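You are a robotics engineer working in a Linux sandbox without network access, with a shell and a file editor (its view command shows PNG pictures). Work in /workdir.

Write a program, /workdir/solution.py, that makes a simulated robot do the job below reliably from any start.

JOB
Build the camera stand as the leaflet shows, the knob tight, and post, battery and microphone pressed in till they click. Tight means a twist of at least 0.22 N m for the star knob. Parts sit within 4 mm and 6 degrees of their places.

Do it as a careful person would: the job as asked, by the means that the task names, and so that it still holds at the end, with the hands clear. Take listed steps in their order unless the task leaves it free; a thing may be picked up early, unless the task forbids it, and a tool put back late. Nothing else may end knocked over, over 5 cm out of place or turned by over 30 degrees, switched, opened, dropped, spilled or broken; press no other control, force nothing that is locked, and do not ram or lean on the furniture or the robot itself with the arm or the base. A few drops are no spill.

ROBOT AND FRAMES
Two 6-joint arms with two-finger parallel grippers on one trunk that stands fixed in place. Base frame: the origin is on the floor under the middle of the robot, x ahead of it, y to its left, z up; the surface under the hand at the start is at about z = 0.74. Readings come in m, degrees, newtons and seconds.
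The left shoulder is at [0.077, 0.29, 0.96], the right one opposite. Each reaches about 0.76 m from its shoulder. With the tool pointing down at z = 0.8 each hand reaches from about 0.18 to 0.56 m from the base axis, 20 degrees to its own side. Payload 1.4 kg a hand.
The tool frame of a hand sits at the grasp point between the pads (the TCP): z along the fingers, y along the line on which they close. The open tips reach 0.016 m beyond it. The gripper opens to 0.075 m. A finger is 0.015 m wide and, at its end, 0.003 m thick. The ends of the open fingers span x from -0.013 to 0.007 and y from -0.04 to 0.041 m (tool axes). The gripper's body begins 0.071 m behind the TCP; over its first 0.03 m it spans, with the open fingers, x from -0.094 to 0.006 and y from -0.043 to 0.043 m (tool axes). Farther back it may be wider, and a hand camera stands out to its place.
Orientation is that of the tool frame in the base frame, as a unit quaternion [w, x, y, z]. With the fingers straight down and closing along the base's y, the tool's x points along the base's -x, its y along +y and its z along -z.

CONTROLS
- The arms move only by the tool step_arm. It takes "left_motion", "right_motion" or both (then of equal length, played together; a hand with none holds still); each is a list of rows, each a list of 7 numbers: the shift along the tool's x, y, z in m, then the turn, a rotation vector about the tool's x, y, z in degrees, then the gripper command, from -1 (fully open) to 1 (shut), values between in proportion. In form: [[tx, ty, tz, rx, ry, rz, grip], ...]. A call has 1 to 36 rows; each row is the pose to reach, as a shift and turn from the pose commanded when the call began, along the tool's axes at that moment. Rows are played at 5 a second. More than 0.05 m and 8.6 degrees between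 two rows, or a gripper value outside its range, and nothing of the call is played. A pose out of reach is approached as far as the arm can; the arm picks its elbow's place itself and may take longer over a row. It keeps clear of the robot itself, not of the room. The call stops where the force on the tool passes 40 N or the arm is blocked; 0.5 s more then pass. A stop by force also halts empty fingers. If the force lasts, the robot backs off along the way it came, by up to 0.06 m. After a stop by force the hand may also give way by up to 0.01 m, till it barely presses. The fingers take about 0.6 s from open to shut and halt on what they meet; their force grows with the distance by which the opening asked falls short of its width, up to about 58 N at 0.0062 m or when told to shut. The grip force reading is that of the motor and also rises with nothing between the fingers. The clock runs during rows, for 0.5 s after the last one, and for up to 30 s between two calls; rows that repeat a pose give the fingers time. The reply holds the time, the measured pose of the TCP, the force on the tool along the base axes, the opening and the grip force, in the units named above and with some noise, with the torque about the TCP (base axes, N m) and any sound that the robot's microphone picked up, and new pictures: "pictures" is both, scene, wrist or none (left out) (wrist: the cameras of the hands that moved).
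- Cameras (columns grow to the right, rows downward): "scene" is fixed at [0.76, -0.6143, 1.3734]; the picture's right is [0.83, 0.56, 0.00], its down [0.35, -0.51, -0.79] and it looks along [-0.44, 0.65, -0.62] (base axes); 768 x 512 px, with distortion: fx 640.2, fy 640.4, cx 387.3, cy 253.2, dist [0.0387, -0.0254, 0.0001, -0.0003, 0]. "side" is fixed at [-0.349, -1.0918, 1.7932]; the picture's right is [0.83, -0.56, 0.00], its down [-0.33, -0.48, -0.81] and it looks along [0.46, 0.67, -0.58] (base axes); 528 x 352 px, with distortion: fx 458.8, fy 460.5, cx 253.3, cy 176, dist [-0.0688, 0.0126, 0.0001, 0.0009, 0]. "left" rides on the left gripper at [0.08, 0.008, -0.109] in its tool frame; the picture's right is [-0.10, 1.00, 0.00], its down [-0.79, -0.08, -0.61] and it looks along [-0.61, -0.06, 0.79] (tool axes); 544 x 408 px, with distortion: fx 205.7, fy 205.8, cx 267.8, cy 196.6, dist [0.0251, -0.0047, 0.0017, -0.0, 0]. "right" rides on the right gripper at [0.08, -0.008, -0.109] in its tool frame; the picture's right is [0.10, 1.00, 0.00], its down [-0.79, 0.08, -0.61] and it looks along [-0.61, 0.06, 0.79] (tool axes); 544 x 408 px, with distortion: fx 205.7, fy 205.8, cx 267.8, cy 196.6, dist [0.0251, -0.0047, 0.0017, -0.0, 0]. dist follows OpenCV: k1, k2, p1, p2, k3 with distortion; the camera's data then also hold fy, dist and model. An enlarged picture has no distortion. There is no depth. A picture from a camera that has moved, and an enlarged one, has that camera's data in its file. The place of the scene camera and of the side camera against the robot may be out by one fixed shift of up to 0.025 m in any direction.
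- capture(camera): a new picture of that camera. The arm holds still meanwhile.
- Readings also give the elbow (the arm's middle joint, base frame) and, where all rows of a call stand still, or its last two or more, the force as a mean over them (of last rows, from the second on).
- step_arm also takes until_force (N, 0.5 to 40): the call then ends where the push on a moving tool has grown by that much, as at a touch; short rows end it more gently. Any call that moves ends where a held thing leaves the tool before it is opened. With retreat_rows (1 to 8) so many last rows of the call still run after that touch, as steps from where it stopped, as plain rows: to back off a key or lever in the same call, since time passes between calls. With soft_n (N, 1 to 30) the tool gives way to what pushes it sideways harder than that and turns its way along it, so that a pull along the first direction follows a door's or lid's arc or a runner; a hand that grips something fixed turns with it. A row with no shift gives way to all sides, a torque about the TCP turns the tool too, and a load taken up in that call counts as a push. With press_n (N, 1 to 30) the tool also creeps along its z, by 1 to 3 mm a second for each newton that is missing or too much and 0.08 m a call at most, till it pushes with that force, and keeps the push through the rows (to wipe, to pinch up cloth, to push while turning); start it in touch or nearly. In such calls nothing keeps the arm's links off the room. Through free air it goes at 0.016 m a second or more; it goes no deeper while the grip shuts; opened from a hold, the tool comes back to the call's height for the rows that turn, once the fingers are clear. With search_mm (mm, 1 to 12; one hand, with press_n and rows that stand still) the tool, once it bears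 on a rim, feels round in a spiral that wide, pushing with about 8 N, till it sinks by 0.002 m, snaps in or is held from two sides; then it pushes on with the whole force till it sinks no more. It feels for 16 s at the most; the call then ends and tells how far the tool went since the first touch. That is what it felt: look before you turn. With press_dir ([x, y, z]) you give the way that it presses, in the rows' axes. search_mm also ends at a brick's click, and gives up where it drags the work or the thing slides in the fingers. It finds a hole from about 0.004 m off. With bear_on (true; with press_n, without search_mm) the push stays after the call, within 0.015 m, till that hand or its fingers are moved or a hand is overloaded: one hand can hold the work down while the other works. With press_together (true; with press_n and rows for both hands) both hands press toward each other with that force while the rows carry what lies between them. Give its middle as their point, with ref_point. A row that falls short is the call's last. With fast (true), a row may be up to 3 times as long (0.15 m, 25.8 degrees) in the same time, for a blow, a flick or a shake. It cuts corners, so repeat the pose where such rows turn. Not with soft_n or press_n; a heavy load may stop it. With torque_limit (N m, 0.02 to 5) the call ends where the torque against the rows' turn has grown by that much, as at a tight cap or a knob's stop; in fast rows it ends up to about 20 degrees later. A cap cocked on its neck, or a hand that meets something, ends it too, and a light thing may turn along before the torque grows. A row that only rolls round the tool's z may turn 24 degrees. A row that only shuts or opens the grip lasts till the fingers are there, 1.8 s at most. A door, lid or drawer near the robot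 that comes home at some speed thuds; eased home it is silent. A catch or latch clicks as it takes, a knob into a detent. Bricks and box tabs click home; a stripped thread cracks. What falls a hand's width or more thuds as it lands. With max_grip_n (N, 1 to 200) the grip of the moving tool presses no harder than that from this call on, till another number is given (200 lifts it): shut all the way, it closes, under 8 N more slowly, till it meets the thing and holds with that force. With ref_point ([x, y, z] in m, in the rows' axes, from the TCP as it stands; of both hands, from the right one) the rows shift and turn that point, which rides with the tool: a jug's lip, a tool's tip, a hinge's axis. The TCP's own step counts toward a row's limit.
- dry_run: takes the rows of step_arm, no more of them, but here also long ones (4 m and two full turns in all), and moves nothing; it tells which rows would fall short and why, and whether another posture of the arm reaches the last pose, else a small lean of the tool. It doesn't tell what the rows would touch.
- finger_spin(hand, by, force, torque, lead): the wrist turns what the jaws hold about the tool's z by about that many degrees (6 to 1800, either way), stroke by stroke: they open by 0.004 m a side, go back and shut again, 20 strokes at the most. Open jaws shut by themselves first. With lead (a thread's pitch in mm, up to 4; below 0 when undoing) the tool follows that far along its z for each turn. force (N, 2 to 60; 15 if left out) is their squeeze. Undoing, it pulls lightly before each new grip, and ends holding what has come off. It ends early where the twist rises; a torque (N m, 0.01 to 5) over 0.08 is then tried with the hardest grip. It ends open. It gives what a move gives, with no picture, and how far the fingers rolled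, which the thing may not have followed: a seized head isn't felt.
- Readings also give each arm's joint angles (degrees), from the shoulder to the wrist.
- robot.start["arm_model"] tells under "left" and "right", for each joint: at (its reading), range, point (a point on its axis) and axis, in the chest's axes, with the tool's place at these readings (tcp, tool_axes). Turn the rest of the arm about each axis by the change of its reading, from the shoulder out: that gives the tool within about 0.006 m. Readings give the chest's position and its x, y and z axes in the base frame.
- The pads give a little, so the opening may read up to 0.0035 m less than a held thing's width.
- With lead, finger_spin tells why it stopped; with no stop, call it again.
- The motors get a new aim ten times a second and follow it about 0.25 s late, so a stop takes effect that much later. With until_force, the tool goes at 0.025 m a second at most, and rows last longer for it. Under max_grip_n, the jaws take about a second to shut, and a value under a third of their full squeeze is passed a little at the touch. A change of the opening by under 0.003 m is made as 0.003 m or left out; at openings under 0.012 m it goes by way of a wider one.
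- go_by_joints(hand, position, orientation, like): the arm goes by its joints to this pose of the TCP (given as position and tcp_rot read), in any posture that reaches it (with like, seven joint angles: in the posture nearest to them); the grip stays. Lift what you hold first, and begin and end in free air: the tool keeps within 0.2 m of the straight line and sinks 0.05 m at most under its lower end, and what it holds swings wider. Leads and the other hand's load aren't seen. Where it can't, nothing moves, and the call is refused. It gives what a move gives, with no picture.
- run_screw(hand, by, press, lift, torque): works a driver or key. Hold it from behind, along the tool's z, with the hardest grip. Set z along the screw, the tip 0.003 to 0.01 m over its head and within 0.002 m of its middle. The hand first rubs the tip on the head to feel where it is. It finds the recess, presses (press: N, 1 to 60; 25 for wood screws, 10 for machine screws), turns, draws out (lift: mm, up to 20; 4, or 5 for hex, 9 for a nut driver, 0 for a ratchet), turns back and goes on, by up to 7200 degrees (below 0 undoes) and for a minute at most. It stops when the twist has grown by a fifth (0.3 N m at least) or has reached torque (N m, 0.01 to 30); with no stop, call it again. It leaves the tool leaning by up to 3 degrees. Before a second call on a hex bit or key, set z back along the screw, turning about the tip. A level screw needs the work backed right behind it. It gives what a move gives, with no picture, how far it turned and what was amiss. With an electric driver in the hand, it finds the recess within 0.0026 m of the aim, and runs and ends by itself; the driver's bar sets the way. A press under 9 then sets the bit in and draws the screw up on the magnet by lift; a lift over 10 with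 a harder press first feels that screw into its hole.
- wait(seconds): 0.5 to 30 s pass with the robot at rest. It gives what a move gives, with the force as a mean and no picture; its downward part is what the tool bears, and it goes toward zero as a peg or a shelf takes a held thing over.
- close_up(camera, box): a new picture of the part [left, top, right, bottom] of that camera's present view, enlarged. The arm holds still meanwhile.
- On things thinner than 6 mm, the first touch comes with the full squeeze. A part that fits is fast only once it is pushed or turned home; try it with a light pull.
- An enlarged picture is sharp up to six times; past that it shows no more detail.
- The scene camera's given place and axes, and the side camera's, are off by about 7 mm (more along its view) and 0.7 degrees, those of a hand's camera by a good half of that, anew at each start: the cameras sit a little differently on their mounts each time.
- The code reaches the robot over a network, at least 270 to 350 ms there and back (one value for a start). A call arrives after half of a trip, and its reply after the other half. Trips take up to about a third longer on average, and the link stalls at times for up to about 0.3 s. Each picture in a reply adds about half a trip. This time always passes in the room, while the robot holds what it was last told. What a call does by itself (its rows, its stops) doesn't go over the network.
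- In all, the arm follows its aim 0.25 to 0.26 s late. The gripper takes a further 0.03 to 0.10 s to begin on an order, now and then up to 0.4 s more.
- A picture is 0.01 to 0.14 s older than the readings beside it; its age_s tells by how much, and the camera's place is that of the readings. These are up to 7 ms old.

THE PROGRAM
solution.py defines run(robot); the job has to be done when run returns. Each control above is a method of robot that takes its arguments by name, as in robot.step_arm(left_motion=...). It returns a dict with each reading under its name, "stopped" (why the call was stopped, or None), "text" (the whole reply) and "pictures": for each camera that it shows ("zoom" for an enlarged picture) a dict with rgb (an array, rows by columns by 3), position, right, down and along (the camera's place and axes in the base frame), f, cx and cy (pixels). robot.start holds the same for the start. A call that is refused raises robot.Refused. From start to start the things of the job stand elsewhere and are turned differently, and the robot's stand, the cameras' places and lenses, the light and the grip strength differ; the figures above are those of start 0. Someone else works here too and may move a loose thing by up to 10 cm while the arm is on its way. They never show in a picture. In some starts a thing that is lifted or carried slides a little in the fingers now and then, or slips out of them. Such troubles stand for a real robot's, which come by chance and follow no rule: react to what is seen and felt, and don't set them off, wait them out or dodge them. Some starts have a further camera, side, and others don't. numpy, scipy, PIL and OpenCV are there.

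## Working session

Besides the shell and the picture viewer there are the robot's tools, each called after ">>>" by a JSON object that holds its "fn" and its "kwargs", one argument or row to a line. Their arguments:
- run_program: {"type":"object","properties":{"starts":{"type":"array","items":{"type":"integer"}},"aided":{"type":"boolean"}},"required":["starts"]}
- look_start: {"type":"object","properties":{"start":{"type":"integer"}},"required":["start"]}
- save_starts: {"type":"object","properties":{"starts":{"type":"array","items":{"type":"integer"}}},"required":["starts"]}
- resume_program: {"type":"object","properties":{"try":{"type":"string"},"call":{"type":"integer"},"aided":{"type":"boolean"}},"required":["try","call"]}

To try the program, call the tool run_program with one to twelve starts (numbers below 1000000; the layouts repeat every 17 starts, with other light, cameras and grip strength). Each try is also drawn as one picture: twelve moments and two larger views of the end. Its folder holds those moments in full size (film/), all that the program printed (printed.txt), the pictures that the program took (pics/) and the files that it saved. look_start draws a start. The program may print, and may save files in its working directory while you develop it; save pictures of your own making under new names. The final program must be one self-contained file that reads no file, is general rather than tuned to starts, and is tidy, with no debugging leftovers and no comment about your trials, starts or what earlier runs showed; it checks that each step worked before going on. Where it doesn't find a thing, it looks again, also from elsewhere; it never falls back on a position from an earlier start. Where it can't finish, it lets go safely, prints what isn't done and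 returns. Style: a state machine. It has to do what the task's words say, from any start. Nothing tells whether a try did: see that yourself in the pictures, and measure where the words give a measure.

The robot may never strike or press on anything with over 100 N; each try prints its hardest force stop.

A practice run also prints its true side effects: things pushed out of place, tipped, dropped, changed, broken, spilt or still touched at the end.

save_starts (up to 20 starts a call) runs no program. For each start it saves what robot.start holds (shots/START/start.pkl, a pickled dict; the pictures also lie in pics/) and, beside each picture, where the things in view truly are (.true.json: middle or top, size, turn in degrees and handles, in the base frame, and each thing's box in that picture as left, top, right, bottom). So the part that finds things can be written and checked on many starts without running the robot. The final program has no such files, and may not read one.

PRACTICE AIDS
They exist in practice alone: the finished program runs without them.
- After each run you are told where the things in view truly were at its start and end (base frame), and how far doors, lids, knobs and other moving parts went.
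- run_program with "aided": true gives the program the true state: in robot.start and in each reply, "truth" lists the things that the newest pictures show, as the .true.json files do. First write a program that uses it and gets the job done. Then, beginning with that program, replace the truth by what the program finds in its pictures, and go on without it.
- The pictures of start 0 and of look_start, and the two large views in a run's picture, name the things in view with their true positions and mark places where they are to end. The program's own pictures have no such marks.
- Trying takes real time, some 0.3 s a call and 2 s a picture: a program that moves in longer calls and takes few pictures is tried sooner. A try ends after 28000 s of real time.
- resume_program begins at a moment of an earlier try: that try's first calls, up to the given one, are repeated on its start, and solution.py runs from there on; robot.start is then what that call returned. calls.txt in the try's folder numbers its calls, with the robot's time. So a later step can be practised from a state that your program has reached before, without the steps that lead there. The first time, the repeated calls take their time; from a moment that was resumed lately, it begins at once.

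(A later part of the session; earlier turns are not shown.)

```bash
cd /workdir/dev; cat src/h_hands.py src/i_arms.py
```

```text
# ------------------------------------------------------------------- hands

STIFFNESS = np.array([80.0, 80.0, 80.0, 10.0, 10.0, 10.0])
FRICTION = np.radians([0.2, 0.55, 0.3, 0.4, 0.35, 0.35])
RELUCTANCE = np.array([0.65, 1.8, 1.0, 0.35, 0.5, 0.8])
ROW_SHIFT, ROW_TURN, MOST_LEAD = 0.044, 7.5 * DEG, 10 * DEG
FEELING_FORCE = 2.2


class Mishap(Exception):
    """A move that did not go as planned."""


class Stop(Mishap):
    """A move that the robot ended early."""


def read_joints(reply, side):
    """The joint readings, made finer by the reading of the tool's position."""
    q = np.radians(np.delete(reply[side + "_joint angles"], 2))
    J = jacobian(side, q)[:3]
    miss = reply[side + "_position"] - tool_pose(side, q)[:3, 3]
    return q + J.T @ np.linalg.solve(J @ J.T + 0.02 * np.eye(3), miss)


def timed(side, path, pace):
    """A path's postures at each row, at a share of the full speed and easing in and out."""
    fine = [path[0]]
    for q in path[1:]:
        count = int(route_length(side, fine[-1], q) / 0.012) + 1
        fine += list(fine[-1] + (q - fine[-1]) * np.arange(1, count + 1)[:, None] / count)
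    tools = [tool_pose(side, q) for q in fine]
    way = np.cumsum([0] + [max(norm(B[:3, 3] - A[:3, 3]) / ROW_SHIFT, angle_of(inv(A) @ B) / ROW_TURN, 1e-6)
                           for A, B in zip(tools, tools[1:])]) / pace
    count = int(np.ceil(way[-1])) + 2
    speeds = np.minimum(np.minimum(np.arange(count) + 1, count - np.arange(count)) / 3, 1)
    marks = np.cumsum(speeds) / speeds.sum() * way[-1]
    return np.array([np.interp(marks, way, joint) for joint in np.transpose(fine)]).T


def dying_sway(side, q, count):
    """Rows of a sway of each joint by more than its friction, in the directions that move the tool least."""
    sways = FRICTION * list(product([1], *[(1, -1)] * 5))
    quiet = sways[np.argmin(np.linalg.norm(sways @ jacobian(side, q)[:3].T * [1, 1, 1.5], axis=1))]
    sizes = np.r_[np.full(count - 11, 2.8), np.linspace(2.8, 0.8, 10), 0]
    return (sizes * (-1) ** np.arange(count))[:, None] * quiet


class Hands:
    """Moves the soft arms. An arm's aim leads its joints by friction, by its load and by the push that is wanted."""

    def __init__(self, robot, belief):
        self.robot, self.belief, self.sounds = robot, belief, ""
        self.openings, self.forces, self.torques, self.aims, self.leans = {}, {}, {}, {}, {}
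        self.grips, self.masses, self.widths = (dict.fromkeys(SIDE, value) for value in (-1.0, 0.0, 0.0))
        for side in SIDE:
            self.aims[side], self.leans[side] = read_joints(robot.start, side), np.zeros(6)
            belief.add_arm(side, self.aims[side])
        self.note(robot.start)

    def note(self, reply):
        TRACE["t"] = reply["time_s"]  #dev
        TRACE["truth"] = reply.get("truth")  #dev
        TRACE["reply"] = reply  #dev
        self.sounds += "".join(line for line in reply["text"].splitlines() if line.startswith("heard"))
        for side in SIDE:
            self.belief.note_joints(side, read_joints(reply, side))
            self.openings[side] = reply[side + "_grip_width"]
            self.forces[side] = np.array(reply.get(side + "_mean force", reply[side + "_ft_force"]))
            self.torques[side] = np.array(reply[side + "_ft_torque"])

    def pause(self):
        reply = self.robot.wait(seconds=0.6)
        self.note(reply)
        return reply

    def reset_aim(self, side):
        """A stop leaves the aim at a pose that is not told; a move by joints to the present pose makes it known."""
        reply = self.pause()
        self.aims[side] = self.belief.joints[side]
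        position, orientation, like = ([float(v) for v in reply[side + key]]
                                       for key in ("_position", "_tcp_rot", "_joint angles"))
        with suppress(self.robot.Refused):
            self.note(self.robot.go_by_joints(hand=side, position=position, orientation=orientation, like=like))

    def play(self, side, postures, **options):
        """Aims at these postures, one a row."""
        postures = list(postures)
        while postures:
            back, rows = inv(tool_pose(side, self.aims[side])), []
            for q in postures[:36]:
                step = untwist(back @ tool_pose(side, q))
                if norm(step[3:]) > 150 * DEG:
                    break
                rows.append([*step[:3].tolist(), *np.degrees(step[3:]).tolist(), self.grips[side]])
            before = self.belief.joints[side]  #dev
            reply = self.robot.step_arm(**{side + "_motion": rows}, pictures="none", **options)
            self.note(reply)
            self.aims[side], postures = postures[len(rows) - 1], postures[len(rows):]
            trace_move(self, side, before, len(rows), reply)  #dev
            if reply["stopped"] or "out of reach" in reply["text"]:
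                self.reset_aim(side)
                raise Stop(reply["stopped"] or "out of reach")
            if self.has_lost(side):
                raise Mishap("the part slipped out")

    def has_lost(self, side):
        return self.openings[side] < self.widths[side] / 2

    def heard(self, *sounds):
        return any(sound in self.sounds for sound in sounds)

    def push_lead(self, side, q, force, point=None):
        """How far the aim has to lead the joints to push with this force, at the tool or at another point."""
        lever = np.zeros(3) if point is None else point - self.belief.where(side)[:3, 3]
        return jacobian(side, q).T @ np.r_[force, np.cross(lever, force)] / STIFFNESS

    def steady_lead(self, side, q):
        return self.leans[side] + self.push_lead(side, q, 9.81 * self.masses[side] * Z)

    def move(self, side, path, pace=1.0, rock=False, force=np.zeros(3), **options):
        """Takes the joints through these postures, easing in and out; pace is a share of the full speed.

        Friction is made up for by a lead in the way that each joint goes, or more finely (rock) by a sway
        of the aim that dies away at the end.
        """
        start = self.belief.joints[side]
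        postures = timed(side, [start] + list(path), pace)
        if rock:
            postures = np.vstack([postures, postures[[-1] * 11]])
            leads = dying_sway(side, postures[-1], len(postures))
        else:
            leads = [np.zeros(6)]
            for change in np.diff(np.vstack([start, postures]), axis=0):
                leads.append(np.clip(leads[-1] + RELUCTANCE * change, -FRICTION, FRICTION))
            leads = leads[1:]
        aims = [q + lead + self.steady_lead(side, q) + self.push_lead(side, q, force)
                for q, lead in zip(postures, leads)]
        self.play(side, self.bridge(side, aims[0]) + aims + aims[-1:] * (1 if rock else 2), **options)

    def bridge(self, side, q, pace=0.9):
        """Rows that lead from the present aim to just before this one."""
        aim = self.aims[side]
        D = inv(tool_pose(side, aim)) @ tool_pose(side, q)
        count = int(max(norm(D[:3, 3]) / ROW_SHIFT, angle_of(D) / ROW_TURN) / pace) + 1
        return [aim + (q - aim) * k / count for k in range(1, count)]

    def joints(self, side, T):
        """The readings at which the tool truly has this pose."""
        q = joints_for(side, inv(self.belief.mounting(side)) @ T)
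        q = q - self.belief.joint_error(side, q)
        if joint_room(q) <= 0:
            raise Mishap("out of reach")
        return q

    def line(self, side, T, pace=0.25, **options):
        """Takes the tool straight to this pose."""
        here = self.belief.where(side)
        count = int(norm(T[:3, 3] - here[:3, 3]) / 0.01 + angle_of(inv(here) @ T) / (5 * DEG)) + 1
        self.move(side, [self.joints(side, blend(here, T, k / count)) for k in range(1, count + 1)], pace, **options)

    def settle(self, side, T, pace=0.15):
        """Comes finely to a pose in free air. What then remains is a steady error, and is partly learnt."""
        self.line(side, T, pace, rock=True)
        error = self.joints(side, T) - self.belief.joints[side]
        if np.abs(error).max() < DEG:
            self.leans[side] += 0.25 * error

    def feel(self, side, T, point, least, most):
        """At the tool pose T, leans lightly on a point of the held part and draws it round in a level spiral."""
        q = self.joints(side, T)
        J = jacobian(side, q)
        J = J[:3] + np.cross(J[3:].T, point - self.belief.where(side)[:3, 3]).T
        easiest = (J / STIFFNESS).T @ np.linalg.inv(J / STIFFNESS @ J.T)
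        radii = np.r_[0, least / 2, np.linspace(least, most, 22), most * np.array([0.7, 0.4, 0.2]), np.zeros(6)]
        sways = dying_sway(side, q, len(radii))
        aim = q + self.steady_lead(side, q) + self.push_lead(side, q, -FEELING_FORCE * Z, point)
        self.play(side, self.bridge(side, aim, 0.1) + [aim + easiest @ (radius * rz(k * np.pi / 4)[:, 0]) + sway
                                                       for k, (radius, sway) in enumerate(zip(radii, sways))])

    def relax(self, side):
        """Takes all push off what the hand touches."""
        q = self.belief.joints[side]
        aim = q + self.steady_lead(side, q)
        self.play(side, self.bridge(side, aim, 0.3) + [aim] * 2)

    def press(self, side, point, force):
        """One stroke that leans down on a point of the held part with up to this force, and eases off again."""
        q = self.belief.joints[side]
        rest, lead = q + self.steady_lead(side, q), self.push_lead(side, q, -Z, point)
        force = min(force, MOST_LEAD / np.abs(lead[:3]).max())
        rise = list(np.linspace(2, force, int(force / 2.5)))
        forces = rise + [force] * 3 + rise[::-1] + [2]
        aims = [np.clip(rest + f * lead, JOINT_LOW + DEG, JOINT_HIGH - DEG) for f in forces]
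        self.play(side, self.bridge(side, aims[0], 0.5) + aims)

    def set_opening(self, side, opening):
        """Opens or shuts the fingers on the spot; an opening of 0 grips."""
        self.grips[side] = float(np.clip(1 - 2 * opening / FULL_OPENING, -1, 1))
        self.masses[side] = self.widths[side] = 0.0
        with suppress(Stop):
            self.play(side, [self.aims[side]] * 2)


# ---------------------------------------------------- travelling and searching

class Arms:
    """Takes the arms from place to place, round the things that the belief knows of."""

    # The kinds of way, in the order in which they are tried: ease, effort, pace, and whether inland.
    EMPTY = ((1.0, 60, 0.9, False),)
    LOADED = ((1.0, 60, 0.6, True), (0.7, 100, 0.45, True), (1.0, 60, 0.6, False))
    NARROW = ((TIGHT, 120, 0.3, False), (TIGHT, 500, 0.3, False))

    def __init__(self, hands, planner):
        self.hands, self.planner, self.belief = hands, planner, hands.belief

    def held(self, side):
        return next((name for name in PARTS if name in self.belief and self.belief.parent[name] == side), None)

    def travel(self, side, goal, make_room=True):
        """Goes to a posture by a roomy way, else slowly by a tight one. A load stays over the table if it can."""
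        name, start = self.held(side), self.belief.joints[side]
        load = name and apply(self.belief.value[name], PARTS[name].skin)
        for ease, effort, pace, inland in (self.LOADED if name else self.EMPTY) + self.NARROW:
            room = self.planner.room(side)
            path = room.route(start, goal, self.hands.openings[side], load, ease, effort, inland)
            trace("route", side, ease, effort, path and len(path), inland, why_ends(room, self.hands.openings[side], load) if path is None else "")  #dev
            if path:
                return self.hands.move(side, path, pace)
            if effort == 120 and make_room:
                self.perch(other(side), -1)
        raise Mishap("no free way")

    def perch(self, side, which=0):
        if norm(PERCHES[side][which] - self.belief.joints[side]) > 4 * DEG:
            self.travel(side, PERCHES[side][which], False)

    def park(self):
        """Perches the empty hands, first the one that is farther out."""
        for side in sorted(SIDE, key=lambda s: -route_length(s, PERCHES[s][0], self.belief.joints[s])):
            if not self.held(side):
                with suppress(Mishap, self.hands.robot.Refused):
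                    self.perch(side)

    def make_way(self, side, tools, watched):
        """Perches the other arm clear of these tool poses, and of the scene camera's view of some points."""
        belief, mate = self.belief, other(side)
        postures = [q for q in self.planner.room(side).joints(np.array(tools)) if joint_room(q) > 0]
        postures += [(a + b) / 2 for a, b in zip(postures, postures[1:])] + [belief.joints[side]]
        working = np.vstack([arm_balls(belief, side, q)[::2] for q in postures])
        eye = belief.where("scene")[:3, 3]
        rays = [np.c_[p + np.linspace(0.05, 0.8, 25)[:, None] * (eye - p), np.full(25, 0.02)] for p in watched]

        def drawback(k):
            balls = arm_balls(belief, mate, PERCHES[mate][k])
            return (0.1 * k + 0.15 * (norm(PERCHES[mate][k] - belief.joints[mate]) > 4 * DEG)
                    + 60 * max(0, 0.07 - gap_between(balls, working))
                    + sum(gap_between(balls, ray) < 0 for ray in rays))

        which = min(range(len(PERCHES[mate])), key=drawback)
        if norm(PERCHES[mate][which] - belief.joints[mate]) > 4 * DEG:
            self.travel(mate, PERCHES[mate][which])

    def back_off(self, side):
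        """Draws an empty hand back along its fingers."""
        here = self.belief.where(side)
        self.hands.line(side, self.planner.room(side).way_out(here, self.hands.openings[side]), 0.4)


class Finder:
    """Seeks parts whose place is not known, with all cameras and from more and more places."""

    LOOKOUTS = [np.array([x, y, TABLE]) for x, y in ((0.45, 0), (0.3, 0.2), (0.3, -0.2), (0.55, 0.22), (0.55, -0.22))]

    def __init__(self, sight, arms):
        self.sight, self.arms, self.belief, self.planner = sight, arms, sight.belief, arms.planner

    def views(self):
        return {camera: self.sight.overview(camera) for camera in self.sight.frames}

    def gather(self, views, names, fallen=False, near=None, strict=False):
        """Seeks these parts in the pictures."""
        sight = self.sight
        for name, camera in product(names, ("scene", "left", "right", "side")):
            if camera not in views or name in self.belief:
                continue
            if name == "post" and (("block" in self.belief and self.find_post(camera)) or not fallen):
                continue
            if sight.seek(views[camera], name, fallen, near, strict):
                self.planner.ground.note_parts([sight.corners(name)])
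                for view in views.values() if name in ("plate", "block") else ():
                    sight.follow(view, name)

    def find_post(self, camera):
        """Seeks the post in its block, whose two ends look much alike."""
        belief, sight = self.belief, self.sight
        for _ in range(2):
            belief.put("post", "block", POST_IN_BLOCK, spread(1.5, 1.5, 1, 1.5, 1.5, 4))
            if sight.look(camera, ["post"], widen=0)["post"]:
                return True
            belief.forget("post")
            belief.relabel("block", pose(rz(np.pi)))
        return False

    def note_ground(self, views):
        for view in views.values():
            flat = Overhead(view, self.belief.where(view.frame), self.sight.blockers(view.frame))
            self.planner.ground.bare |= flat.layer(0, TABLE_TINT)[0, flat.RIM:-flat.RIM, flat.RIM:-flat.RIM] > 0.6

    def survey(self, pictures):
        """Finds the kit, first from where the hands begin and then from their perches."""
        views = {camera: self.sight.develop(camera, picture, True) for camera, picture in pictures.items()}
        for side in SIDE:
            self.sight.calibrate(views[side])
        self.gather(views, list(PARTS), strict=True)
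        self.note_ground(views)
        for side in SIDE:
            self.arms.hands.move(side, PERCHES[side][:1], 0.8)
        views = self.views()
        for side in SIDE:
            self.sight.calibrate(views[side])
        self.gather(views, list(PARTS))
        self.note_ground(views)

    def review(self):
        """Seeks the loose parts that no longer lie where they did."""
        view = self.sight.overview("scene")
        for name in self.sight.known():
            if (self.belief.parent[name] is None and self.sight.misses(view, name)
                    and self.sight.confirm(name, self.sight.frames) is False):
                trace("gone", name)  #dev
                self.belief.forget(name)
                self.search(name)

    def lookouts(self, targets):
        """Takes a free hand to where it sees each target in turn, and gives its picture."""
        for turned, target in product((0.0, 0.9, -0.9), targets):
            for side in sorted(SIDE, key=lambda s: norm(shoulder(s) - target)):
                room = self.planner.room(side)
                q = next(room.viewpoints(target, self.arms.hands.openings[side], turned), None)
                if q is not None and not self.arms.held(side):
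                    self.arms.travel(side, q)
                    yield {side: self.sight.overview(side)}
                    break

    def search(self, name, fallen=False):
        """Seeks a part round its last known place, and then everywhere."""
        belief, wanted = self.belief, ["block"] * (name == "post") + [name]
        last = None
        if name in belief.value:
            last = np.r_[apply(belief.where(name), PARTS[name].shape.centre)[:2], TABLE]
        if name == "post" and "block" in belief and self.sight.confirm("block", self.sight.frames) is False:
            belief.forget("block")

        def found_in(views):
            for any_pose, near in [(fallen, last)] * (last is not None) + [(False, None), (True, None)]:
                if name not in belief:
                    self.gather(views, wanted, any_pose, near)
            return name in belief

        if last is not None and found_in({"scene": self.sight.overview("scene")}):
            return True
        self.arms.park()
        return found_in(self.views()) or any(
            found_in(views) for views in self.lookouts([last] * (last is not None) + self.LOOKOUTS))
```

```bash
cd /workdir/dev; cat src/g_plan.py | head -330
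```

```text
# ---------------------------------------------------------------- planning

PERCHES = {side: [joints_for(side, downward((x, -y * s, z), heading * DEG * s, tilt * DEG))
                  for x, y, z, heading, tilt in ((0.29, 0.25, 1.03, 15, 30), (0.27, 0.22, 1.15, 15, 42),
                                                 (0.27, 0.32, 1.04, 12, 28), (0.28, 0.33, 1.18, 0, 48))]
           for side, s in SIDE.items()}
SPARE_OPENING, BACK_OFF, LIFT, HOVER = 15 * MM, 40 * MM, 14 * MM, 9 * MM
REGRASP_COST, LAST_RESORT, TIGHT, INLAND = 3.0, 20.0, 0.36, 0.08
KNOB_GRIP, KNOB_OPENING = np.array([0, 0, 20 * MM]), 52 * MM
DETOURS = ((0.09, 0.02, 0), (0, 0, 0.08), (0.14, 0.07, 0), (0.22, 0.14, 0), (0.03, 0.08, 0), (0.28, 0.2, 0))
GRIP_DEPTHS = ((3 * MM, 0.0), (8 * MM, 0.15), (11.5 * MM, 0.45), (14.5 * MM, 1.0))


def other(side):
    return "left" if side == "right" else "right"


def finger_points(opening):
    """Balls that fill both fingers, in the tool's frame."""
    one = FINGER_BALLS + [0, opening / 2, 0, 0]
    return np.vstack([one, one * [1, -1, 1, 1]])


def placed_balls(T, balls):
    return np.c_[apply(T, balls[:, :3]), balls[:, 3]]


def link_balls(joints):
    """Balls along the forearm and the wrist."""
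    forearm = joints[2] + np.linspace(0, 1, 8)[:, None] * (joints[3] - joints[2])
    link = unit(joints[4] - joints[3])
    outward = unit(np.cross(link, np.cross(joints[2] - joints[1], joints[3] - joints[2])))
    return np.c_[np.vstack([forearm, (joints[3] + joints[4]) / 2, joints[4] + 0.05 * outward]), np.full(10, 0.036)]


def upper_arm_balls(joints):
    return np.c_[joints[1] + np.linspace(0, 1, 6)[:, None] * (joints[2] - joints[1]), np.full(6, 0.045)]


def arm_balls(belief, side, q):
    """Balls that roughly fill an arm with open fingers."""
    T, joints, _ = chain(side, q + belief.joint_error(side, q))
    T, joints = belief.mounting(side) @ T, apply(belief.mounting(side), joints)
    hand = placed_balls(T, np.vstack([HAND_BALLS, finger_points(FULL_OPENING)[::9]]))
    return np.vstack([hand, link_balls(joints), upper_arm_balls(joints)])


def gap_between(a, b):
    return (np.linalg.norm(a[:, None, :3] - b[:, :3], axis=2) - a[:, 3:] - b[:, 3]).min()


def beyond(fence, points):
    """How far each point lies outside a convex outline on the table."""
    return (points[:, :2] @ fence[:, :2].T + fence[:, 2]).max(1)


def shortened(path, toward):
    """A path's postures after the first, with the corners cut as far as the straight ways have room."""
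    path = [a + (b - a) * share for a, b in zip(path, path[1:]) for share in (0, 1 / 3, 2 / 3)] + path[-1:]
    short, at = [], 0
    while at < len(path) - 1:
        at = next(j for j in range(len(path) - 1, at, -1) if j == at + 1 or toward(path[at], path[j]) is path[j])
        short.append(path[at])
    return short


def route_length(side, a, b):
    A, B = tool_pose(side, a), tool_pose(side, b)
    return norm(A[:3, 3] - B[:3, 3]) + 0.12 * norm(b - a)


class Ground:
    """The part of the table that is known to be free of other things: where the kit lay, and what was seen bare."""

    def __init__(self):
        self.corners, self.bare = np.zeros((0, 2)), np.zeros(Overhead.GRID.shape[:2], np.uint8)
        self.note_parts([])

    def cells(self, points):
        cells = np.round((points[:, :2] - Overhead.GRID[0, 0, :2]) / Overhead.CELL).astype(np.int32)
        return np.clip(cells, 0, np.array(self.bare.shape[::-1], np.int32) - 1)

    def note_parts(self, footprints):
        for points in footprints:
            outline = cv2.convexHull(self.cells(points))
            cv2.fillConvexPoly(self.bare, outline, 1)
            cv2.polylines(self.bare, [outline], True, 1, 9)
        self.corners = np.vstack([self.corners] + [points[:, :2] for points in footprints])
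        self.near_edge, far = self.corners[:, 0].min(initial=0.4), self.corners[:, 0].max(initial=0.45)
        before_robot = [(x, y) for x in (0.0, min(0.5, far - 0.14)) for y in (-0.38, 0.38)]
        self.fence = ConvexHull(np.vstack([self.corners, before_robot])).equations
        self.left_limit = max(0.42, self.corners[:, 1].max(initial=0) + 0.08)

    def free(self):
        """The cells that are bare, but for specks, and well away from all that is not."""
        return cv2.erode(cv2.dilate(self.bare, np.ones((7, 7))), np.ones((13, 13)))

    def carries(self, points, free):
        u, v = self.cells(points).T
        return points[:, 0].min() > self.near_edge and beyond(self.fence, points).max() < 0 and free[v, u].all()


class Room:
    """What one arm, with whatever it holds, has to keep clear of.

    Beyond the ground that the kit was laid out on, the arm stays above a slope, for other things stand there.
    """

    def __init__(self, belief, ground, side, seated=(), mate=None):
        self.side, self.mounting = side, belief.mounting(side)
        self.error = belief.joint_error(side, belief.joints[side])
        self.poses = {name: belief.where(name) for name in PARTS if name in belief and belief.root(name) != side}
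        for name in seated:
            self.poses[name] = self.seat(name)
        self.things = {name: (PARTS[name].shape, inv(T), apply(T, PARTS[name].shape.middle))
                       for name, T in self.poses.items()}
        self.mate = arm_balls(belief, other(side), belief.joints[other(side)] if mate is None else mate)
        self.fence, self.wall, self.edge = ground.fence, ground.left_limit, ground.near_edge

    def seat(self, name):
        return self.poses[PARTS[name].host] @ PARTS[name].seat

    def joints(self, T):
        return joints_for(self.side, inv(self.mounting) @ T) - self.error

    def tool(self, q):
        return self.mounting @ tool_pose(self.side, q + self.error)

    def strain(self, T):
        """How awkward these tool poses are; infinite out of reach."""
        q = self.joints(T)
        room, tilt = joint_room(q), np.arccos(np.clip(-T[..., 2, 2], -1, 1))
        cost = (0.35 * (tilt / (30 * DEG)) ** 2 + (np.maximum(14 * DEG - room, 0) / (12 * DEG)) ** 2
                + 0.15 * (q[..., 5] / (90 * DEG)) ** 2 + (np.maximum(q[..., 0] - 50 * DEG, 0) / (11 * DEG)) ** 2)
        return np.where(room > 2 * DEG, cost, np.inf)

    def gap_to_things(self, balls, skip=()):
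        gap = 0.05
        for name, (shape, back, middle) in self.things.items():
            near = np.linalg.norm(balls[:, :3] - middle, axis=1) - balls[:, 3] < shape.radius + gap
            if name not in skip and near.any():
                gap = min(gap, (shape.distance(apply(back, balls[near, :3])) - balls[near, 3]).min())
        return gap

    def gaps(self, q, opening, load=None, skip=()):
        """The free space round the arm and its load (points in the tool's frame): to things, and to the table."""
        T, joints, _ = chain(self.side, q + self.error)
        T, joints = self.mounting @ T, apply(self.mounting, joints)
        hand = np.vstack([finger_points(opening), HAND_BALLS + [0, 0, 0, 3 * MM]]
                         + ([] if load is None else [np.c_[load, np.zeros(len(load))]]))
        hand = placed_balls(T, hand)
        balls = np.vstack([hand, link_balls(joints)])
        _, y, z, radius = balls.T
        slope = (0.04 + 0.45 * (z - TABLE) - radius - beyond(self.fence, balls)).min()
        trunk = np.minimum(np.maximum(hand[:, 0] - 0.16, hand[:, 2] - 0.92),
                           np.hypot(hand[:, 0] - 0.05, hand[:, 1]) - 0.06) - hand[:, 3]
        arms = gap_between(np.vstack([balls[radius > 8 * MM], balls[::7]]), self.mate)
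        if load is not None:
            arms = min(arms, gap_between(hand[-len(load)::3], upper_arm_balls(joints)))
        self.why = dict(slope=slope - .02, wall=self.wall - (y + radius).max(), trunk=trunk.min(), mate=arms - .035, table=(z - radius).min() - TABLE, **{n: self.gap_to_things(balls, [m for m in self.things if m != n]) for n in self.things if n not in skip}) if TRACE.get('why') else None  #dev
        bounds = min(slope - 0.02, self.wall - (y + radius).max(), trunk.min(), arms - 0.035)
        return min(self.gap_to_things(balls, skip), bounds + 0.03 if bounds > 0 else bounds), (z - radius).min() - TABLE

    def close_quarters(self, name, tool, width, opening, rise, least=0.0):
        """The drawback of taking or leaving a part with this tool pose; infinite if something is in the way."""
        worst = 0.0
        for T, apart in ((tool, opening), (tool, width), (shift(z=rise) @ tool, width),
                         (tool @ shift(z=-BACK_OFF / 2), opening), (tool @ shift(z=-BACK_OFF), opening),
                         (shift(z=rise / 2) @ tool, width))[:5 + (rise > 2 * LIFT)]:
            q = self.joints(T)
            self.why = dict(reach=-1)  #dev
            if joint_room(q) < 1.5 * DEG:
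                return np.inf
            things, table = self.gaps(q, apart, None, [name])
            if things < least + MM or table < least:
                return np.inf
            worst = max(worst, 0.8 * (1 - things / (7 * MM)), 0.3 * (1 - table / (3 * MM)))
        return worst

    def way_out(self, T, opening):
        """The tool pose backed off along the fingers till the hand is in the clear, as far as it reaches."""
        best = T
        for back in np.arange(0.02, 0.141, 0.01):
            q = self.joints(T @ shift(z=-back))
            things, table = self.gaps(q, opening) if joint_room(q) > 1.5 * DEG else (0, 0)
            if things < MM:
                break
            best = T @ shift(z=-back)
            if back > BACK_OFF and things > 0.025 and table > 0.045:
                break
        return best

    def route(self, start, goal, opening, load=None, ease=1.0, effort=60, inland=False):
        """Postures that lead from one to another, or None; ease scales the room to spare.

        Trees of paths grow from both ends till they meet, and the path is then cut short.
        Inland, the load stays low and well over the table, or no nearer to its edge than at the ends.
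        """
        side = self.side
        ends = [(self.tool(q), *self.gaps(q, opening, load)) for q in (start, goal)]
        middle = load.mean(0) if inland else np.zeros(3)
        brink = min([self.edge + INLAND] + [apply(E, middle)[0] - 0.015 for E, _, _ in ends]) if inland else -np.inf

        def roomy(q):
            T, (things, table) = self.tool(q), self.gaps(q, opening, load)
            away = [norm(T[:3, 3] - E[:3, 3]) + 0.03 * angle_of(inv(E) @ T) for E, _, _ in ends]
            return (apply(T, middle)[0] > brink and (not inland or apply(T, middle)[2] < TABLE + 0.3)
                    and things >= min([0.025 * ease] + [gap - 1.5 * MM + 0.15 * ease * max(d - 0.03, 0)
                                                        for (_, gap, _), d in zip(ends, away)])
                    and table >= min([0.09 * ease] + [gap - 1.5 * MM + 0.35 * ease * d
                                                      for (_, _, gap), d in zip(ends, away)]))

        def toward(a, b):
            """The last posture with room on the straight way from a to b."""
            count, last = int(route_length(side, a, b) / 0.016) + 1, a
            for k in range(1, count + 1):
                if not roomy(a + (b - a) * k / count):
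                    return last
                last = a + (b - a) * k / count
            return b

        def nearest(tree, q):
            return min(tree, key=lambda path: norm((path[-1] - q) * [3, 3, 2.5, 1.2, 1, 0.6]))

        def extend(tree, path, target):
            q = toward(path[-1], target)
            if q is not path[-1]:
                tree.append(path + [q])
                return tree[-1]

        self.last_route = ends, 0  #dev
        if toward(start, goal) is goal:
            return [goal]
        trees, dice = [[[start]], [[goal]]], np.random.default_rng(effort)
        promise = [[min(gap, 0.04)] for _, gap, _ in ends]
        for k in range(effort):
            near, far = trees[k % 2], trees[1 - k % 2]
            at = 0 if k < 2 * len(DETOURS) else int(np.argmax(promise[k % 2]))
            promise[k % 2][at] -= MM
            grown = extend(near, near[at], self.detour(self.tool(near[at][-1]), k // 2, dice, middle, brink))
            met = grown and extend(far, nearest(far, grown[-1]), grown[-1])
            if met and met[-1] is grown[-1]:
                self.last_route = ends, k  #dev
                return shortened(grown + met[-2::-1] if k % 2 == 0 else met + grown[-2::-1], toward)
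            for tree, merits in zip(trees, promise):
                merits += [min(self.gaps(path[-1], opening, load)[0], 0.04) for path in tree[len(merits):]]
        return None

    def detour(self, T, k, dice, middle, brink):
        """The k-th posture to try as a waypoint from a tool pose: above and behind it first, then at random."""
        inward = unit((shoulder(self.side) - T[:3, 3]) * [1, 1, 0])
        for attempt in range(30):
            if k < len(DETOURS):
                up, near, back = np.array(DETOURS[k]) * 0.85 ** attempt
                S = shift(*(up * Z + near * inward)) @ T @ shift(z=-back)
            else:
                size = dice.choice([0.06, 0.15])
                S = shift(*dice.normal(size / 2 * Z, size)) @ T @ pose(rot(dice.normal(0, 3 * size, 3)))
            q = self.joints(shift(max(brink + 0.025 - apply(S, middle)[0], 0)) @ S)
            if joint_room(q) > 2 * DEG:
                return q
        return PERCHES[self.side][0]

    def viewpoints(self, target, opening, turned=0.0):
        """Postures from which the hand's camera sees a point well, the best first."""
        heading = np.arctan2(*(target - shoulder(self.side))[1::-1])
        sight, poses, costs = np.array([-0.3, 0, 0.954]), [], []
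        for turn, tilt, distance in product(np.radians([-70, -35, 0, 35, 70]), np.radians([-12, 3, 18, 33, 48]),
                                            (0.24, 0.31, 0.39, 0.47)):
            T = downward(target, heading + turn, tilt)
            poses.append(T @ shift(*-(SIDE_MOUNTS[self.side][:3, 3] + distance * sight)))
            costs.append(7 * distance + 0.8 * tilt + 1.2 * abs(turn - turned))
        poses = np.array(poses)
        costs = np.array(costs) + self.strain(poses)
        for k in np.argsort(costs)[:np.isfinite(costs).sum()]:
            q = self.joints(poses[k])
            things, table = self.gaps(q, opening)
            if things > 0.03 and table > 0.1:
                yield q


class Grasps:
    """All the ways to hold a part: tool poses in its frame, with the width between the pads and a drawback."""

    PAD = np.array([(x, 0, z) for x in range(-6, 7, 3) for z in range(0, 16, 3)]) * MM

    def __init__(self, part):
        self.part, found = part, []
        for (place, line, width, cost), sign, (depth, drawback) in product(part.grips, (-1, 1), GRIP_DEPTHS):
            y = sign * line
            for pitch in np.arange(48) * 7.5 * DEG:
                z = rot(y * pitch) @ -Z
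                x = np.cross(y, z)
                G = pose(np.array([x, y, z]).T, place - depth * z + (12 * MM - depth) / 3 * x)
                if (any((rest @ S @ G)[2, 2] < -0.2 for rest in part.rests for S in part.likenesses[:8])
                        and self.fits(G, width)):
                    total = cost + drawback + self.snugness(G, width)
                    found += [np.r_[(S @ G).ravel(), width, total] for S in part.likenesses]
        found = np.array(found)
        found = found[np.unique(np.round(found[:, :16], 4) + 0.0, axis=0, return_index=True)[1]]
        self.poses, self.widths, self.costs = found[:, :16].reshape(-1, 4, 4), found[:, 16], found[:, 17]
        self.steepest = 0.6 if len(part.turns) > 12 else 0.2

    def gap(self, G, balls):
        return (self.part.shape.distance(apply(G, balls[:, :3])) - balls[:, 3]).min()

    def fits(self, G, width):
        """Whether the hand has room round the part itself."""
        return self.gap(G, np.vstack([finger_points(width + 2 * MM), HAND_BALLS + [0, 0, 0, 2 * MM]])) > -MM

    def snugness(self, G, width):
        """The drawback of fingers that come close to another piece of the part, or of pads that barely bear."""
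        wide = self.gap(G, finger_points(width + SPARE_OPENING))
        shut = self.gap(G @ shift(-3 * MM, 0, 3 * MM), finger_points(width + 2 * MM))
        return 0.4 * max(3 - wide / MM, 0) + 0.8 * max(-shut / MM, 0) + 4 * max(0.25 - self.purchase(G, width), 0)

    def purchase(self, G, width):
        """The share of the pads that bears on the part."""
        pads = (apply(G, self.PAD + sign * (width / 2 - 3.4 * MM) * Y) for sign in (-1, 1))
        return min((self.part.shape.distance(pad) < 0).mean() for pad in pads)

    def add(self, G, width, cost):
        self.poses = np.concatenate([self.poses, [G]])
        self.widths, self.costs = np.append(self.widths, width), np.append(self.costs, cost)

    def suit(self, T):
        """Which of them come from above and keep the hand off the floor, for the part at this pose."""
        tools = T @ self.poses
```

```bash
cd /workdir/dev; cat src/g_plan.py | tail -n +331; cat build.py src/_dev.py
```

```text
        tips = np.array([(7, 0, 15, 1), (-5, 0, 15, 1), (-17, 0, 0, 1)]) * [MM, MM, MM, 1]
        slope = np.abs(tools[:, 2, 1])
        lowest = (tools[:, 2] @ tips.T).min(1) - slope * (self.widths / 2 + 5 * MM)
        floor = max(TABLE, apply(T, self.part.shape.corners)[:, 2].min() - MM)
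        body = (tools[:, 2, :3] @ HAND_BALLS[:, :3].T - HAND_BALLS[:, 3]).min(1) + tools[:, 2, 3]
        return ((tools[:, 2, 2] < -0.2) & (slope < self.steepest) & (lowest > floor + 0.8 * MM)
                & (body > TABLE + 3 * MM))


class Plan:
    """One carry of a part: by which hand, how held, and where to (a likeness of its seat, or a spot on the table).

    A small part may be taken askew by a turn about the upright; it comes round as the fingers close.
    """

    def __init__(self, side, grasp, width, cost, skew, likeness, spot):
        self.side, self.grasp, self.width, self.cost, self.skew = side, grasp, width, cost, skew
        self.likeness, self.spot = likeness, spot

    def pick(self, here):
        return askew(here @ self.grasp, self.skew)

    def opening(self, here):
        return opening_for(self.width, here @ self.grasp, self.skew)


def askew(tools, skew):
    turned = tools.copy()
    turned[..., :3, :3] = rz(skew) @ tools[..., :3, :3]
    return turned


def opening_for(width, tool, skew=0.0):
    """How wide to come at a part; less so where one finger is nearer to the table than the other."""
    spare = SPARE_OPENING if abs(tool[2, 1]) < 0.2 else SPARE_OPENING / 2
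    return min(width / np.cos(skew) + spare + 0.02 * abs(np.tan(skew)), FULL_OPENING)


class Planner:
    """Chooses hands and grasps, with stops on the table where one grasp cannot serve from pick to seat."""

    def __init__(self, belief):
        self.belief = belief
        self.ground, self.grasps, self.failed = Ground(), {}, []

    def room(self, side, seated=(), alone=False):
        """The room for an arm; alone, the other arm is taken to be as far out of the way as it goes."""
        return Room(self.belief, self.ground, side, seated, PERCHES[other(side)][-1] if alone else None)

    def lift_for(self, name):
        """How far a part has to rise to come free of what it stands in."""
        parent = self.belief.parent[name]
        return LIFT + (0 if parent is None or parent in SIDE else 26 * MM if parent == "block" else PARTS[name].clear)

    def spots(self, name, rest, rooms):
        """Poses on free, known table for a part in this resting pose, each with a drawback for close neighbours."""
        part, free = PARTS[name], self.ground.free()
        skin = apply(rest, part.skin[::len(part.skin) // 40 + 1])
        places = [np.array([x, y, TABLE]) for x in np.arange(0.25, 0.6, 0.03) for y in np.arange(-0.33, 0.34, 0.035)]
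        places = [p for p in places if self.ground.carries(p + 0.025 * np.array([X, -X, Y, -Y]), free)]
        tries = [pose(rz(yaw), place) for place in places for yaw in np.arange(0, part.period(rest) - 0.01, 15 * DEG)]
        found = []
        for k in np.random.default_rng(0).permutation(len(tries)):
            points = apply(tries[k], skin)
            if self.ground.carries(points, free):
                gap = min(room.gap_to_things(np.c_[points, np.zeros(len(points))], [name]) for room in rooms)
                if gap > 0.012:
                    found.append((tries[k] @ rest, max(0.0, 1 - gap / 0.04)))
            if len(found) == 260:
                break
        return found

    def plan(self, name, held=None, seated=(), early=False):
        """The next carry of a part that lies somewhere or is held (as by that plan); None if there is no way.

        With `seated`, it plans as if those parts were mounted. With `early` as well, the part is first
        taken to a spot now, from where it can be mounted then.
        """
        if name not in self.grasps:
            self.grasps[name] = Grasps(PARTS[name])
        plan = self.cheapest(name, held, seated, early)
        if plan is None and held is None and early == bool(seated) and self.improvise(name):
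            plan = self.cheapest(name, held, seated, early)
        return plan

    def cheapest(self, name, held, seated, early):
        search, rests = Search(self, name, held, seated, early), list(PARTS[name].rests)
        for _ in range(6):
            best = search.best()
            while rests and (best is None or best[0] > (LAST_RESORT if search.spots else REGRASP_COST + 2)):
                search.add_spots(rests.pop(0))
                best = search.best()
            if best is None or (seated and not early) or self.passable(name, best[1]):
                break
            trace("no route for", name, best[1].side, round(float(best[0]), 2))  #dev
            search.discourage(best[1])
            best = None
        trace("plan", name, len(seated), early, best and (best[1].side, round(float(best[0]), 2), round(float(best[1].width), 4), (best[1].grasp[:3, 3] * 1e3).round().tolist(), "skew", round(best[1].skew / DEG), "tilt", round(np.degrees(np.arccos(-(search.here @ best[1].grasp)[2, 2]))), None if best[1].spot is None else best[1].spot[:2, 3].round(2).tolist()))  #dev

    def skews(self, name):
        """The turns by which a part may be taken askew; it has to be small and to lie free."""
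        part = PARTS[name]
        if part.shape.radius > 0.06 or self.belief.parent[name] is not None:
            return np.zeros(1)
        return np.radians([0, -10, 10, -20, 20] + [-35, 35] * (len(part.turns) > 12))

    def improvise(self, name):
        """Adds grasps, drawn at random near the usual ones, that reach a hemmed-in part; True if there are any."""
        grasps, here, added = self.grasps[name], self.belief.where(name), 0
        dice, usual = np.random.default_rng(len(grasps.poses)), np.flatnonzero(grasps.suit(here))
        rooms = [self.room(side, (), True) for side in SIDE]
        for k in dice.choice(usual, 12000 * bool(len(usual))):
            room, skew, width = rooms[dice.integers(2)], dice.choice(self.skews(name)), grasps.widths[k]
            x, z, pitch = dice.uniform([-9 * MM, -9 * MM, -4 * DEG], [9 * MM, 0, 4 * DEG])
            G = grasps.poses[k] @ pose(ry(pitch), (x, 0, z))
            tool, opening = askew(here @ G, skew), opening_for(width, here @ G, skew)
            if added < 25 and np.isfinite(room.strain(tool)):
                loss = 1 - grasps.purchase(G, width) / max(grasps.purchase(grasps.poses[k], width), 0.2)
                if (loss < 0.4 and np.isfinite(room.close_quarters(name, tool, width, opening, self.lift_for(name)))
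                        and grasps.fits(G, width)):
                    grasps.add(G, width, grasps.costs[k] + 0.5 + 2 * max(loss, 0))
                    added += 1
        trace("improvised", name, added)  #dev
        return added > 0

    def stations(self, name, plan, room):
        """The tool's poses on a carry: before the pick, after the lift, above the goal, and at the goal."""
        here = self.belief.where(name)
        pick = plan.pick(here)
        goal = (room.seat(name) @ plan.likeness if plan.spot is None else plan.spot) @ plan.grasp
        above = shift(z=PARTS[name].clear + HOVER if plan.spot is None else LIFT) @ goal
        if self.belief.parent[name] in SIDE:
            return pick, pick, above, goal
        return room.way_out(pick, plan.opening(here)), shift(z=self.lift_for(name)) @ pick, above, goal

    def stroke(self):
        """The hand and the tool poses, in the knob's upright frame, of the longest clockwise stroke round the knob."""
        centre, best = self.belief.where("knob")[:3, 3], (0, None, None)
        for side, tilt in product(SIDE, np.radians([0, 12, 22, 32, 42])):
            room, run = self.room(side, (), True), []
            ahead = np.arctan2(*(centre - shoulder(side))[1::-1])
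            for heading in ahead + np.radians(np.arange(110, -111, -10)):
                grasp = downward(KNOB_GRIP, heading, tilt) @ shift(2 * MM, 0, -5 * MM)
                q = room.joints(shift(*centre) @ grasp)
                fine = joint_room(q) > 7 * DEG and room.gaps(q, KNOB_OPENING, None, ["knob"])[0] > 6 * MM
                run = run + [grasp] if fine else []
                if min(len(run), 17) - 8 * tilt > best[0]:
                    best = (min(len(run), 17) - 8 * tilt, side, run)
        return best[1:]

    def passable(self, name, plan):
        """Whether there are ways to the part and with it to its goal."""
        room = self.room(plan.side, (), True)
        before, lifted, above, _ = room.joints(np.array(self.stations(name, plan, room)))
        if self.belief.parent[name] not in SIDE:
            opening = plan.opening(self.belief.where(name))
            if room.route(PERCHES[plan.side][0], before, opening, None, TIGHT, 120) is None:
                trace("  no way there", why_ends(room, opening))  #dev
                return False
            del room.things[name]
        load = apply(inv(plan.grasp), PARTS[name].skin)
        way = room.route(lifted, above, plan.width, load, TIGHT, 120)
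        trace("  carry", way is not None, why_ends(room, plan.width, load))  #dev
        return way is not None


class Search:
    """The cheapest chain of carries. Costs start from reach alone; close quarters are checked on the best chain."""

    def __init__(self, planner, name, held, seated, early):
        belief, part, grasps = planner.belief, PARTS[name], planner.grasps[name]
        self.planner, self.name, self.early, self.here = planner, name, early, belief.where(name)
        self.later = {side: planner.room(side, seated, True) for side in SIDE}
        self.now = {side: planner.room(side, (), True) for side in SIDE} if early else self.later
        self.holder = belief.parent[name] if belief.parent[name] in SIDE else None
        pickable = grasps.suit(self.here) & (self.holder is None)
        useful = np.flatnonzero(np.any([pickable] + [grasps.suit(shift(z=TABLE) @ rest) for rest in part.rests], 0))
        self.sides, self.useful = np.repeat(list(SIDE), len(useful)), np.tile(useful, 2)
        self.poses, self.widths, self.costs = (a[self.useful] for a in (grasps.poses, grasps.widths, grasps.costs))
        pickable = pickable[self.useful]
        if self.holder:
            self.poses = np.concatenate([self.poses, [belief.between(name, self.holder)[0]]])
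            self.sides, self.widths, self.costs, pickable = map(
                np.append, (self.sides, self.widths, self.costs, pickable), (held.side, held.width, held.cost, False))
        self.skews = planner.skews(name)
        self.goals = self.later["left"].seat(name) @ np.array(part.goals)
        self.picking = np.full((len(self.poses), len(self.skews)), np.inf)
        self.seating = np.full((len(self.poses), len(self.goals)), np.inf)
        for side, room in self.later.items():
            mine = (self.sides == side) & pickable
            tools = self.here @ self.poses[mine]
            costs = self.costs[mine] + 4 * np.maximum(np.abs(tools[:, 2, 1]) - 0.1, 0)
            for tool in (T for taken, hand, T in planner.failed if (taken, hand) == (name, side)):
                costs = costs + 3 * (np.abs(tools - tool) < [0.2, 0.2, 0.2, 0.02]).all((1, 2))
            for j, skew in enumerate(self.skews):
                self.picking[mine, j] = 0.6 * room.strain(askew(tools, skew)) + costs + 4 * abs(skew)
            mine = self.sides == side
            tools = self.goals @ self.poses[mine, None]
            self.seating[mine] = (0.8 * (room.strain(tools) + room.strain(shift(z=part.clear + HOVER) @ tools))
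                                  + LAST_RESORT * (self.costs[mine, None] >= 3))
        self.spots, self.resting, self.checked = [], np.zeros((len(self.poses), 0), np.float32), set()
        if self.holder:
            self.picking[-1, 0] = 0.0
            self.checked.add(("pick", len(self.poses) - 1, 0))

    def add_spots(self, rest):
        spots = self.planner.spots(self.name, rest, {self.now["left"], self.later["left"]})
        suits = self.planner.grasps[self.name].suit(shift(z=TABLE) @ rest)[self.useful]
        suits &= np.abs((rest @ self.poses)[:len(suits), 2, 1]) < 0.55
        if self.holder:
            suits = np.append(suits, (rest @ self.poses[-1])[2, 2] < -0.2)
        resting = np.full((len(self.poses), len(spots)), np.inf, np.float32)
        for side, room in self.later.items():
            mine = (self.sides == side) & suits
            sloping = 4 * np.maximum(np.abs((rest @ self.poses[mine])[:, 2, 1]) - 0.1, 0)
            for j, (T, drawback) in enumerate(spots):
                resting[mine, j] = 0.6 * room.strain(T @ self.poses[mine]) + drawback / 2 + sloping
        self.spots += [T for T, _ in spots]
        self.resting = np.hstack([self.resting, resting])

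    def discourage(self, plan):
        """Makes the grasps like that of a plan dearer, or (for a part in the hand) its goal."""
        if not self.holder:
            alike = np.abs(self.poses - plan.grasp)[:, :3, :3].max((1, 2)) < 0.3
            self.picking[alike & (self.sides == plan.side)] += 1.5
        elif plan.spot is None:
            self.seating[-1, np.argmin(self.seating[-1])] += 4
        else:
            self.resting[-1, [norm(T[:3, 3] - plan.spot[:3, 3]) < 0.06 for T in self.spots]] += 4

    def check(self, table, key, rooms, tool, rise, skew=0.0):
        """Adds the cost of close quarters to an entry, once; True if that changed little."""
        if key in self.checked:
            return True
        self.checked.add(key)
        side, width = self.sides[key[1]], self.widths[key[1]]
        opening, tool = opening_for(width, tool, skew), askew(tool, skew)
        least = -MM if self.holder and key[1] == len(self.poses) - 1 else 0.0
        added = max(room[side].close_quarters(self.name, tool, width, opening, rise, least) for room in rooms)
        table[key[1:]] += added
        return added < 0.05

    def best(self):
        """The cost of the cheapest chain and its first carry."""
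        part, lift = PARTS[self.name], self.planner.lift_for(self.name)
        live = np.flatnonzero(np.isfinite(self.resting).any(1))
        for _ in range(1500):
            picking, direct = self.picking.min(1), self.seating.min(1)
            onward, stopping, from_spot = direct, [np.full(len(direct), np.inf)], []
            while len(live) and len(from_spot) < 3 and not (from_spot and (picking + onward).min() < LAST_RESORT):
                totals = self.resting[live] + (self.costs + onward)[live, None].astype(np.float32)
                from_spot.append((totals.min(0), live[totals.argmin(0)]))
                stopping.append(stopping[0].copy())
                stopping[-1][live] = (self.resting[live] + from_spot[-1][0]).min(1) + REGRASP_COST
                onward = np.minimum(direct, stopping[-1])
            costs = picking + (stopping[-1] if self.early else onward)
            k = first = int(np.argmin(costs))
            if not np.isfinite(costs[k]):
                return None
            s = int(np.argmin(self.picking[k]))
            sound = self.check(self.picking, ("pick", k, s), [self.now], self.here @ self.poses[k], lift, self.skews[s])
            stops, level = [], len(from_spot)
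            while stopping[level][k] < direct[k] or (self.early and not stops):
                level -= 1
                j = int(np.argmin(self.resting[k] + from_spot[level][0]))
                stops.append(self.spots[j])
                for k in (k, from_spot[level][1][j]):
                    sound &= self.check(self.resting, ("rest", k, j), [self.now, self.later][:1 + self.early],
                                        self.spots[j] @ self.poses[k], LIFT)
            g = int(np.argmin(self.seating[k]))
            sound &= self.check(self.seating, ("seat", k, g), [self.later],
                                self.goals[g] @ self.poses[k], part.clear + HOVER)
            if sound:
                return costs[first], Plan(str(self.sides[first]), self.poses[first], self.widths[first],
                                          self.costs[first], self.skews[s],
                                          *((None, stops[0]) if stops else (part.goals[g], None)))
        return None
"""build.py dev [pics moves resume state] [+exp.py] | final : writes /workdir/solution.py"""
import glob,sys,re
extra=[a[1:] for a in sys.argv if a.startswith('+')];sys.argv=[a for a in sys.argv if not a.startswith('+')]
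files=sorted(glob.glob('/workdir/dev/src/[a-z]*.py'))+extra;text=''.join(open(f).read() for f in files)
if sys.argv[1]=='dev':
    args=sys.argv[2:4]
    if len(sys.argv)>4: args+=[repr('/workdir/runs/%s/st/%s.pkl'%tuple(sys.argv[4].split(':')))]+[repr(a) for a in sys.argv[5:]]
    text=open('/workdir/dev/src/_dev.py').read()+text.replace('def run(robot):','def real_run(robot):')+'\ndef run(robot): dev_run(robot,%s)\n'%(','.join(args) or 'True')
    text="import os\nfor k in ('OMP_NUM_THREADS','OPENBLAS_NUM_THREADS'): os.environ[k]='1'\n"+text
else:
    text=''.join(l for l in text.splitlines(True) if not l.rstrip().endswith('#dev'))
compile(text,'solution.py','exec');open('/workdir/solution.py','w').write(text);print(len(text.splitlines()),'lines')
import os
TRACE={'file':None,'n':0,'pics':False,'t':0}
def trace(*a):
    import numpy as np
    np.set_printoptions(precision=2,suppress=True,linewidth=200)
    if TRACE['file']: print('%.0f'%TRACE['t'],*a,file=TRACE['file'],flush=True)
def trace_fit(sight,view,name,match,fit,expected,good,slack):
    if not TRACE['file']: return
    if not hasattr(view,'id'): TRACE['n']+=1;view.id=TRACE['n'];view.im=np.ascontiguousarray((255*(view.rgb/255.)**0.7).astype(np.uint8));view.k=0
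    if fit is None: trace('  fit',view.id,view.camera,name,'none');return
    c=PARTS[name].shape.middle;E=sight.belief.where(view.frame)[:3,:3]
    d=E@(apply(fit.pose,c)-apply(expected,c));r=E@rotvec(fit.pose@inv(expected))
    trace('  fit',view.id,view.camera,name,'OK ' if good else 'BAD','s%.2f n%d seen%.2f sur%.1f tint%.2f c%.2f'%(fit.score,fit.count,fit.share_seen,fit.surprise,match.tint_share(fit.pose),match.shows_accent(fit.pose)),(d*1e3).round(1),(r/DEG).round(1),'' if slack is None else 'slack' if not isinstance(slack,str) else slack)
    if TRACE['pics']:
        for p in match.samples(fit.pose,400)[1]: cv2.circle(view.im,tuple(np.round(p*16).astype(int)),12,(0,255,0) if good else (255,0,0),-1,cv2.LINE_AA,4)
        view.k+=1;cv2.putText(view.im,f'{view.id} {view.camera} {name} {fit.score:.2f}',(4,14*view.k),0,.45,(255,255,0),1,cv2.LINE_AA)
        os.makedirs('ov',exist_ok=True);cv2.imwrite(f'ov/{view.id:03d}.jpg',view.im[:,:,::-1])
MOVES=[]
def trace_move(hands,side,before,n,reply):
    q=hands.belief.joints[side];aim=hands.aims[side]
    MOVES.append((TRACE['t'],side,before,q,aim,n,hands.masses[side],hands.leans[side].copy(),TRACE.get('state'),None,reply['stopped']))
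    extra=[l for l in reply['text'].split('\n') if not l.startswith(('left_','right_','chest','time_s','stops so far','hardest')) and 'joints allow' not in l and l.strip()]
    if TRACE.get('moves') or extra: trace('    mv',side[0],n,(hands.belief.where(side)[:3,3]*1e3).round(1),'lead',np.degrees(aim-q),'F',hands.forces[side].round(1),'w%.1f'%(hands.openings[side]*1e3),*extra)
TRUE={'plate':('stand plate',(0,0,20)),'post':('square post',(0,0,90)),'block':('post block',(0,0,17)),'spacer':('square spacer',(0,0,14)),'lamp':('ring lamp',(70,0,10)),'arm':('camera arm',(64,0,10)),'camera':('video camera',(0,0,40)),'battery':('camera battery',(0,0,10.3)),'knob':('star knob',(0,0,13)),'microphone':('microphone',(0,0,49))}
def trace_truth(belief):
    trace('belief',*[f'{n} {(apply(belief.where(n),np.array(TRUE[n][1])*MM)*1e3).round().tolist()} {yaw_of(belief.where(n))/DEG:.0f}' if n in belief else n+' MISSING' for n in PARTS])
import pickle
class Counter:
    def __init__(s,robot): s.r=robot;s.n=0;s.start=robot.start;s.Refused=robot.Refused
    def __getattr__(s,k):
        f=getattr(s.r,k)
        def g(**kw):
            s.n+=1;return f(**kw)
        return g
class Pk(pickle.Pickler):
    def persistent_id(s,o):
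        if isinstance(o,type) and o.__module__==Counter.__module__: return o.__name__
        if isinstance(o,Counter): return 'ROBOT'
class Un(pickle.Unpickler):
    def persistent_load(s,k): return TRACE['robot'] if k=='ROBOT' else globals()[k]
def trace_state(b,state):
    TRACE['state']=state.__name__;trace('==',state.__name__,b.name,'call',b.robot.n)
    if state.__name__ in ('choose','align','tighten','press','turn','recover','search','carry','finish'):
        g,l=b.planner.grasps,b.sight.lenses;b.planner.grasps={}
        import copy
        b.sight.lenses={}
        for k,v in l.items():
            v=b.sight.lenses[k]=copy.copy(v);v.rgb=v.images=v.colours=None
        os.makedirs('st',exist_ok=True)
        with open(f'st/{b.robot.n}.pkl','wb') as f: Pk(f).dump((b,state.__name__,TRACE['n'],b.robot.n))
        b.planner.grasps,b.sight.lenses=g,l
def dev_run(robot,pics=True,moves=False,resume=None,state=None):
    import time,traceback,resource
    TRACE.update(file=open('log.txt','w'),pics=pics,moves=moves,robot=Counter(robot));t=time.time()
    try:
        if resume:
            b,name,TRACE['n'],TRACE['robot'].n=Un(open(resume,'rb')).load();fix_old(b);TRACE['resume']=getattr(b,state or name);b.run()
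        else: real_run(TRACE['robot'])
    except Exception: trace(traceback.format_exc());print('EXCEPTION',traceback.format_exc()[-300:])
    trace('cpu %.0f real %.0f rss %.0f'%(time.process_time(),time.time()-t,resource.getrusage(0).ru_maxrss/1e3));pickle.dump(MOVES,open('moves.pkl','wb'))
def why_ends(rm,op,load=None):
    if not TRACE['file']: return
    TRACE['why']=1;o=[f'k={rm.last_route[1]}']
    for T,a,t in rm.last_route[0]:
        rm.gaps(rm.joints(T),op,load);k=sorted(rm.why,key=rm.why.get)[:2];o.append(f'{(T[:3,3]*1e3).round()} '+' '.join(f'{x} {rm.why[x]*1e3:.0f}' for x in k))
    TRACE['why']=0;return ' '.join(o)
def fix_old(b):
    if not hasattr(b.planner,'failed'): b.planner.failed=[]
    if not hasattr(b,'hitches'): b.hitches=0
```

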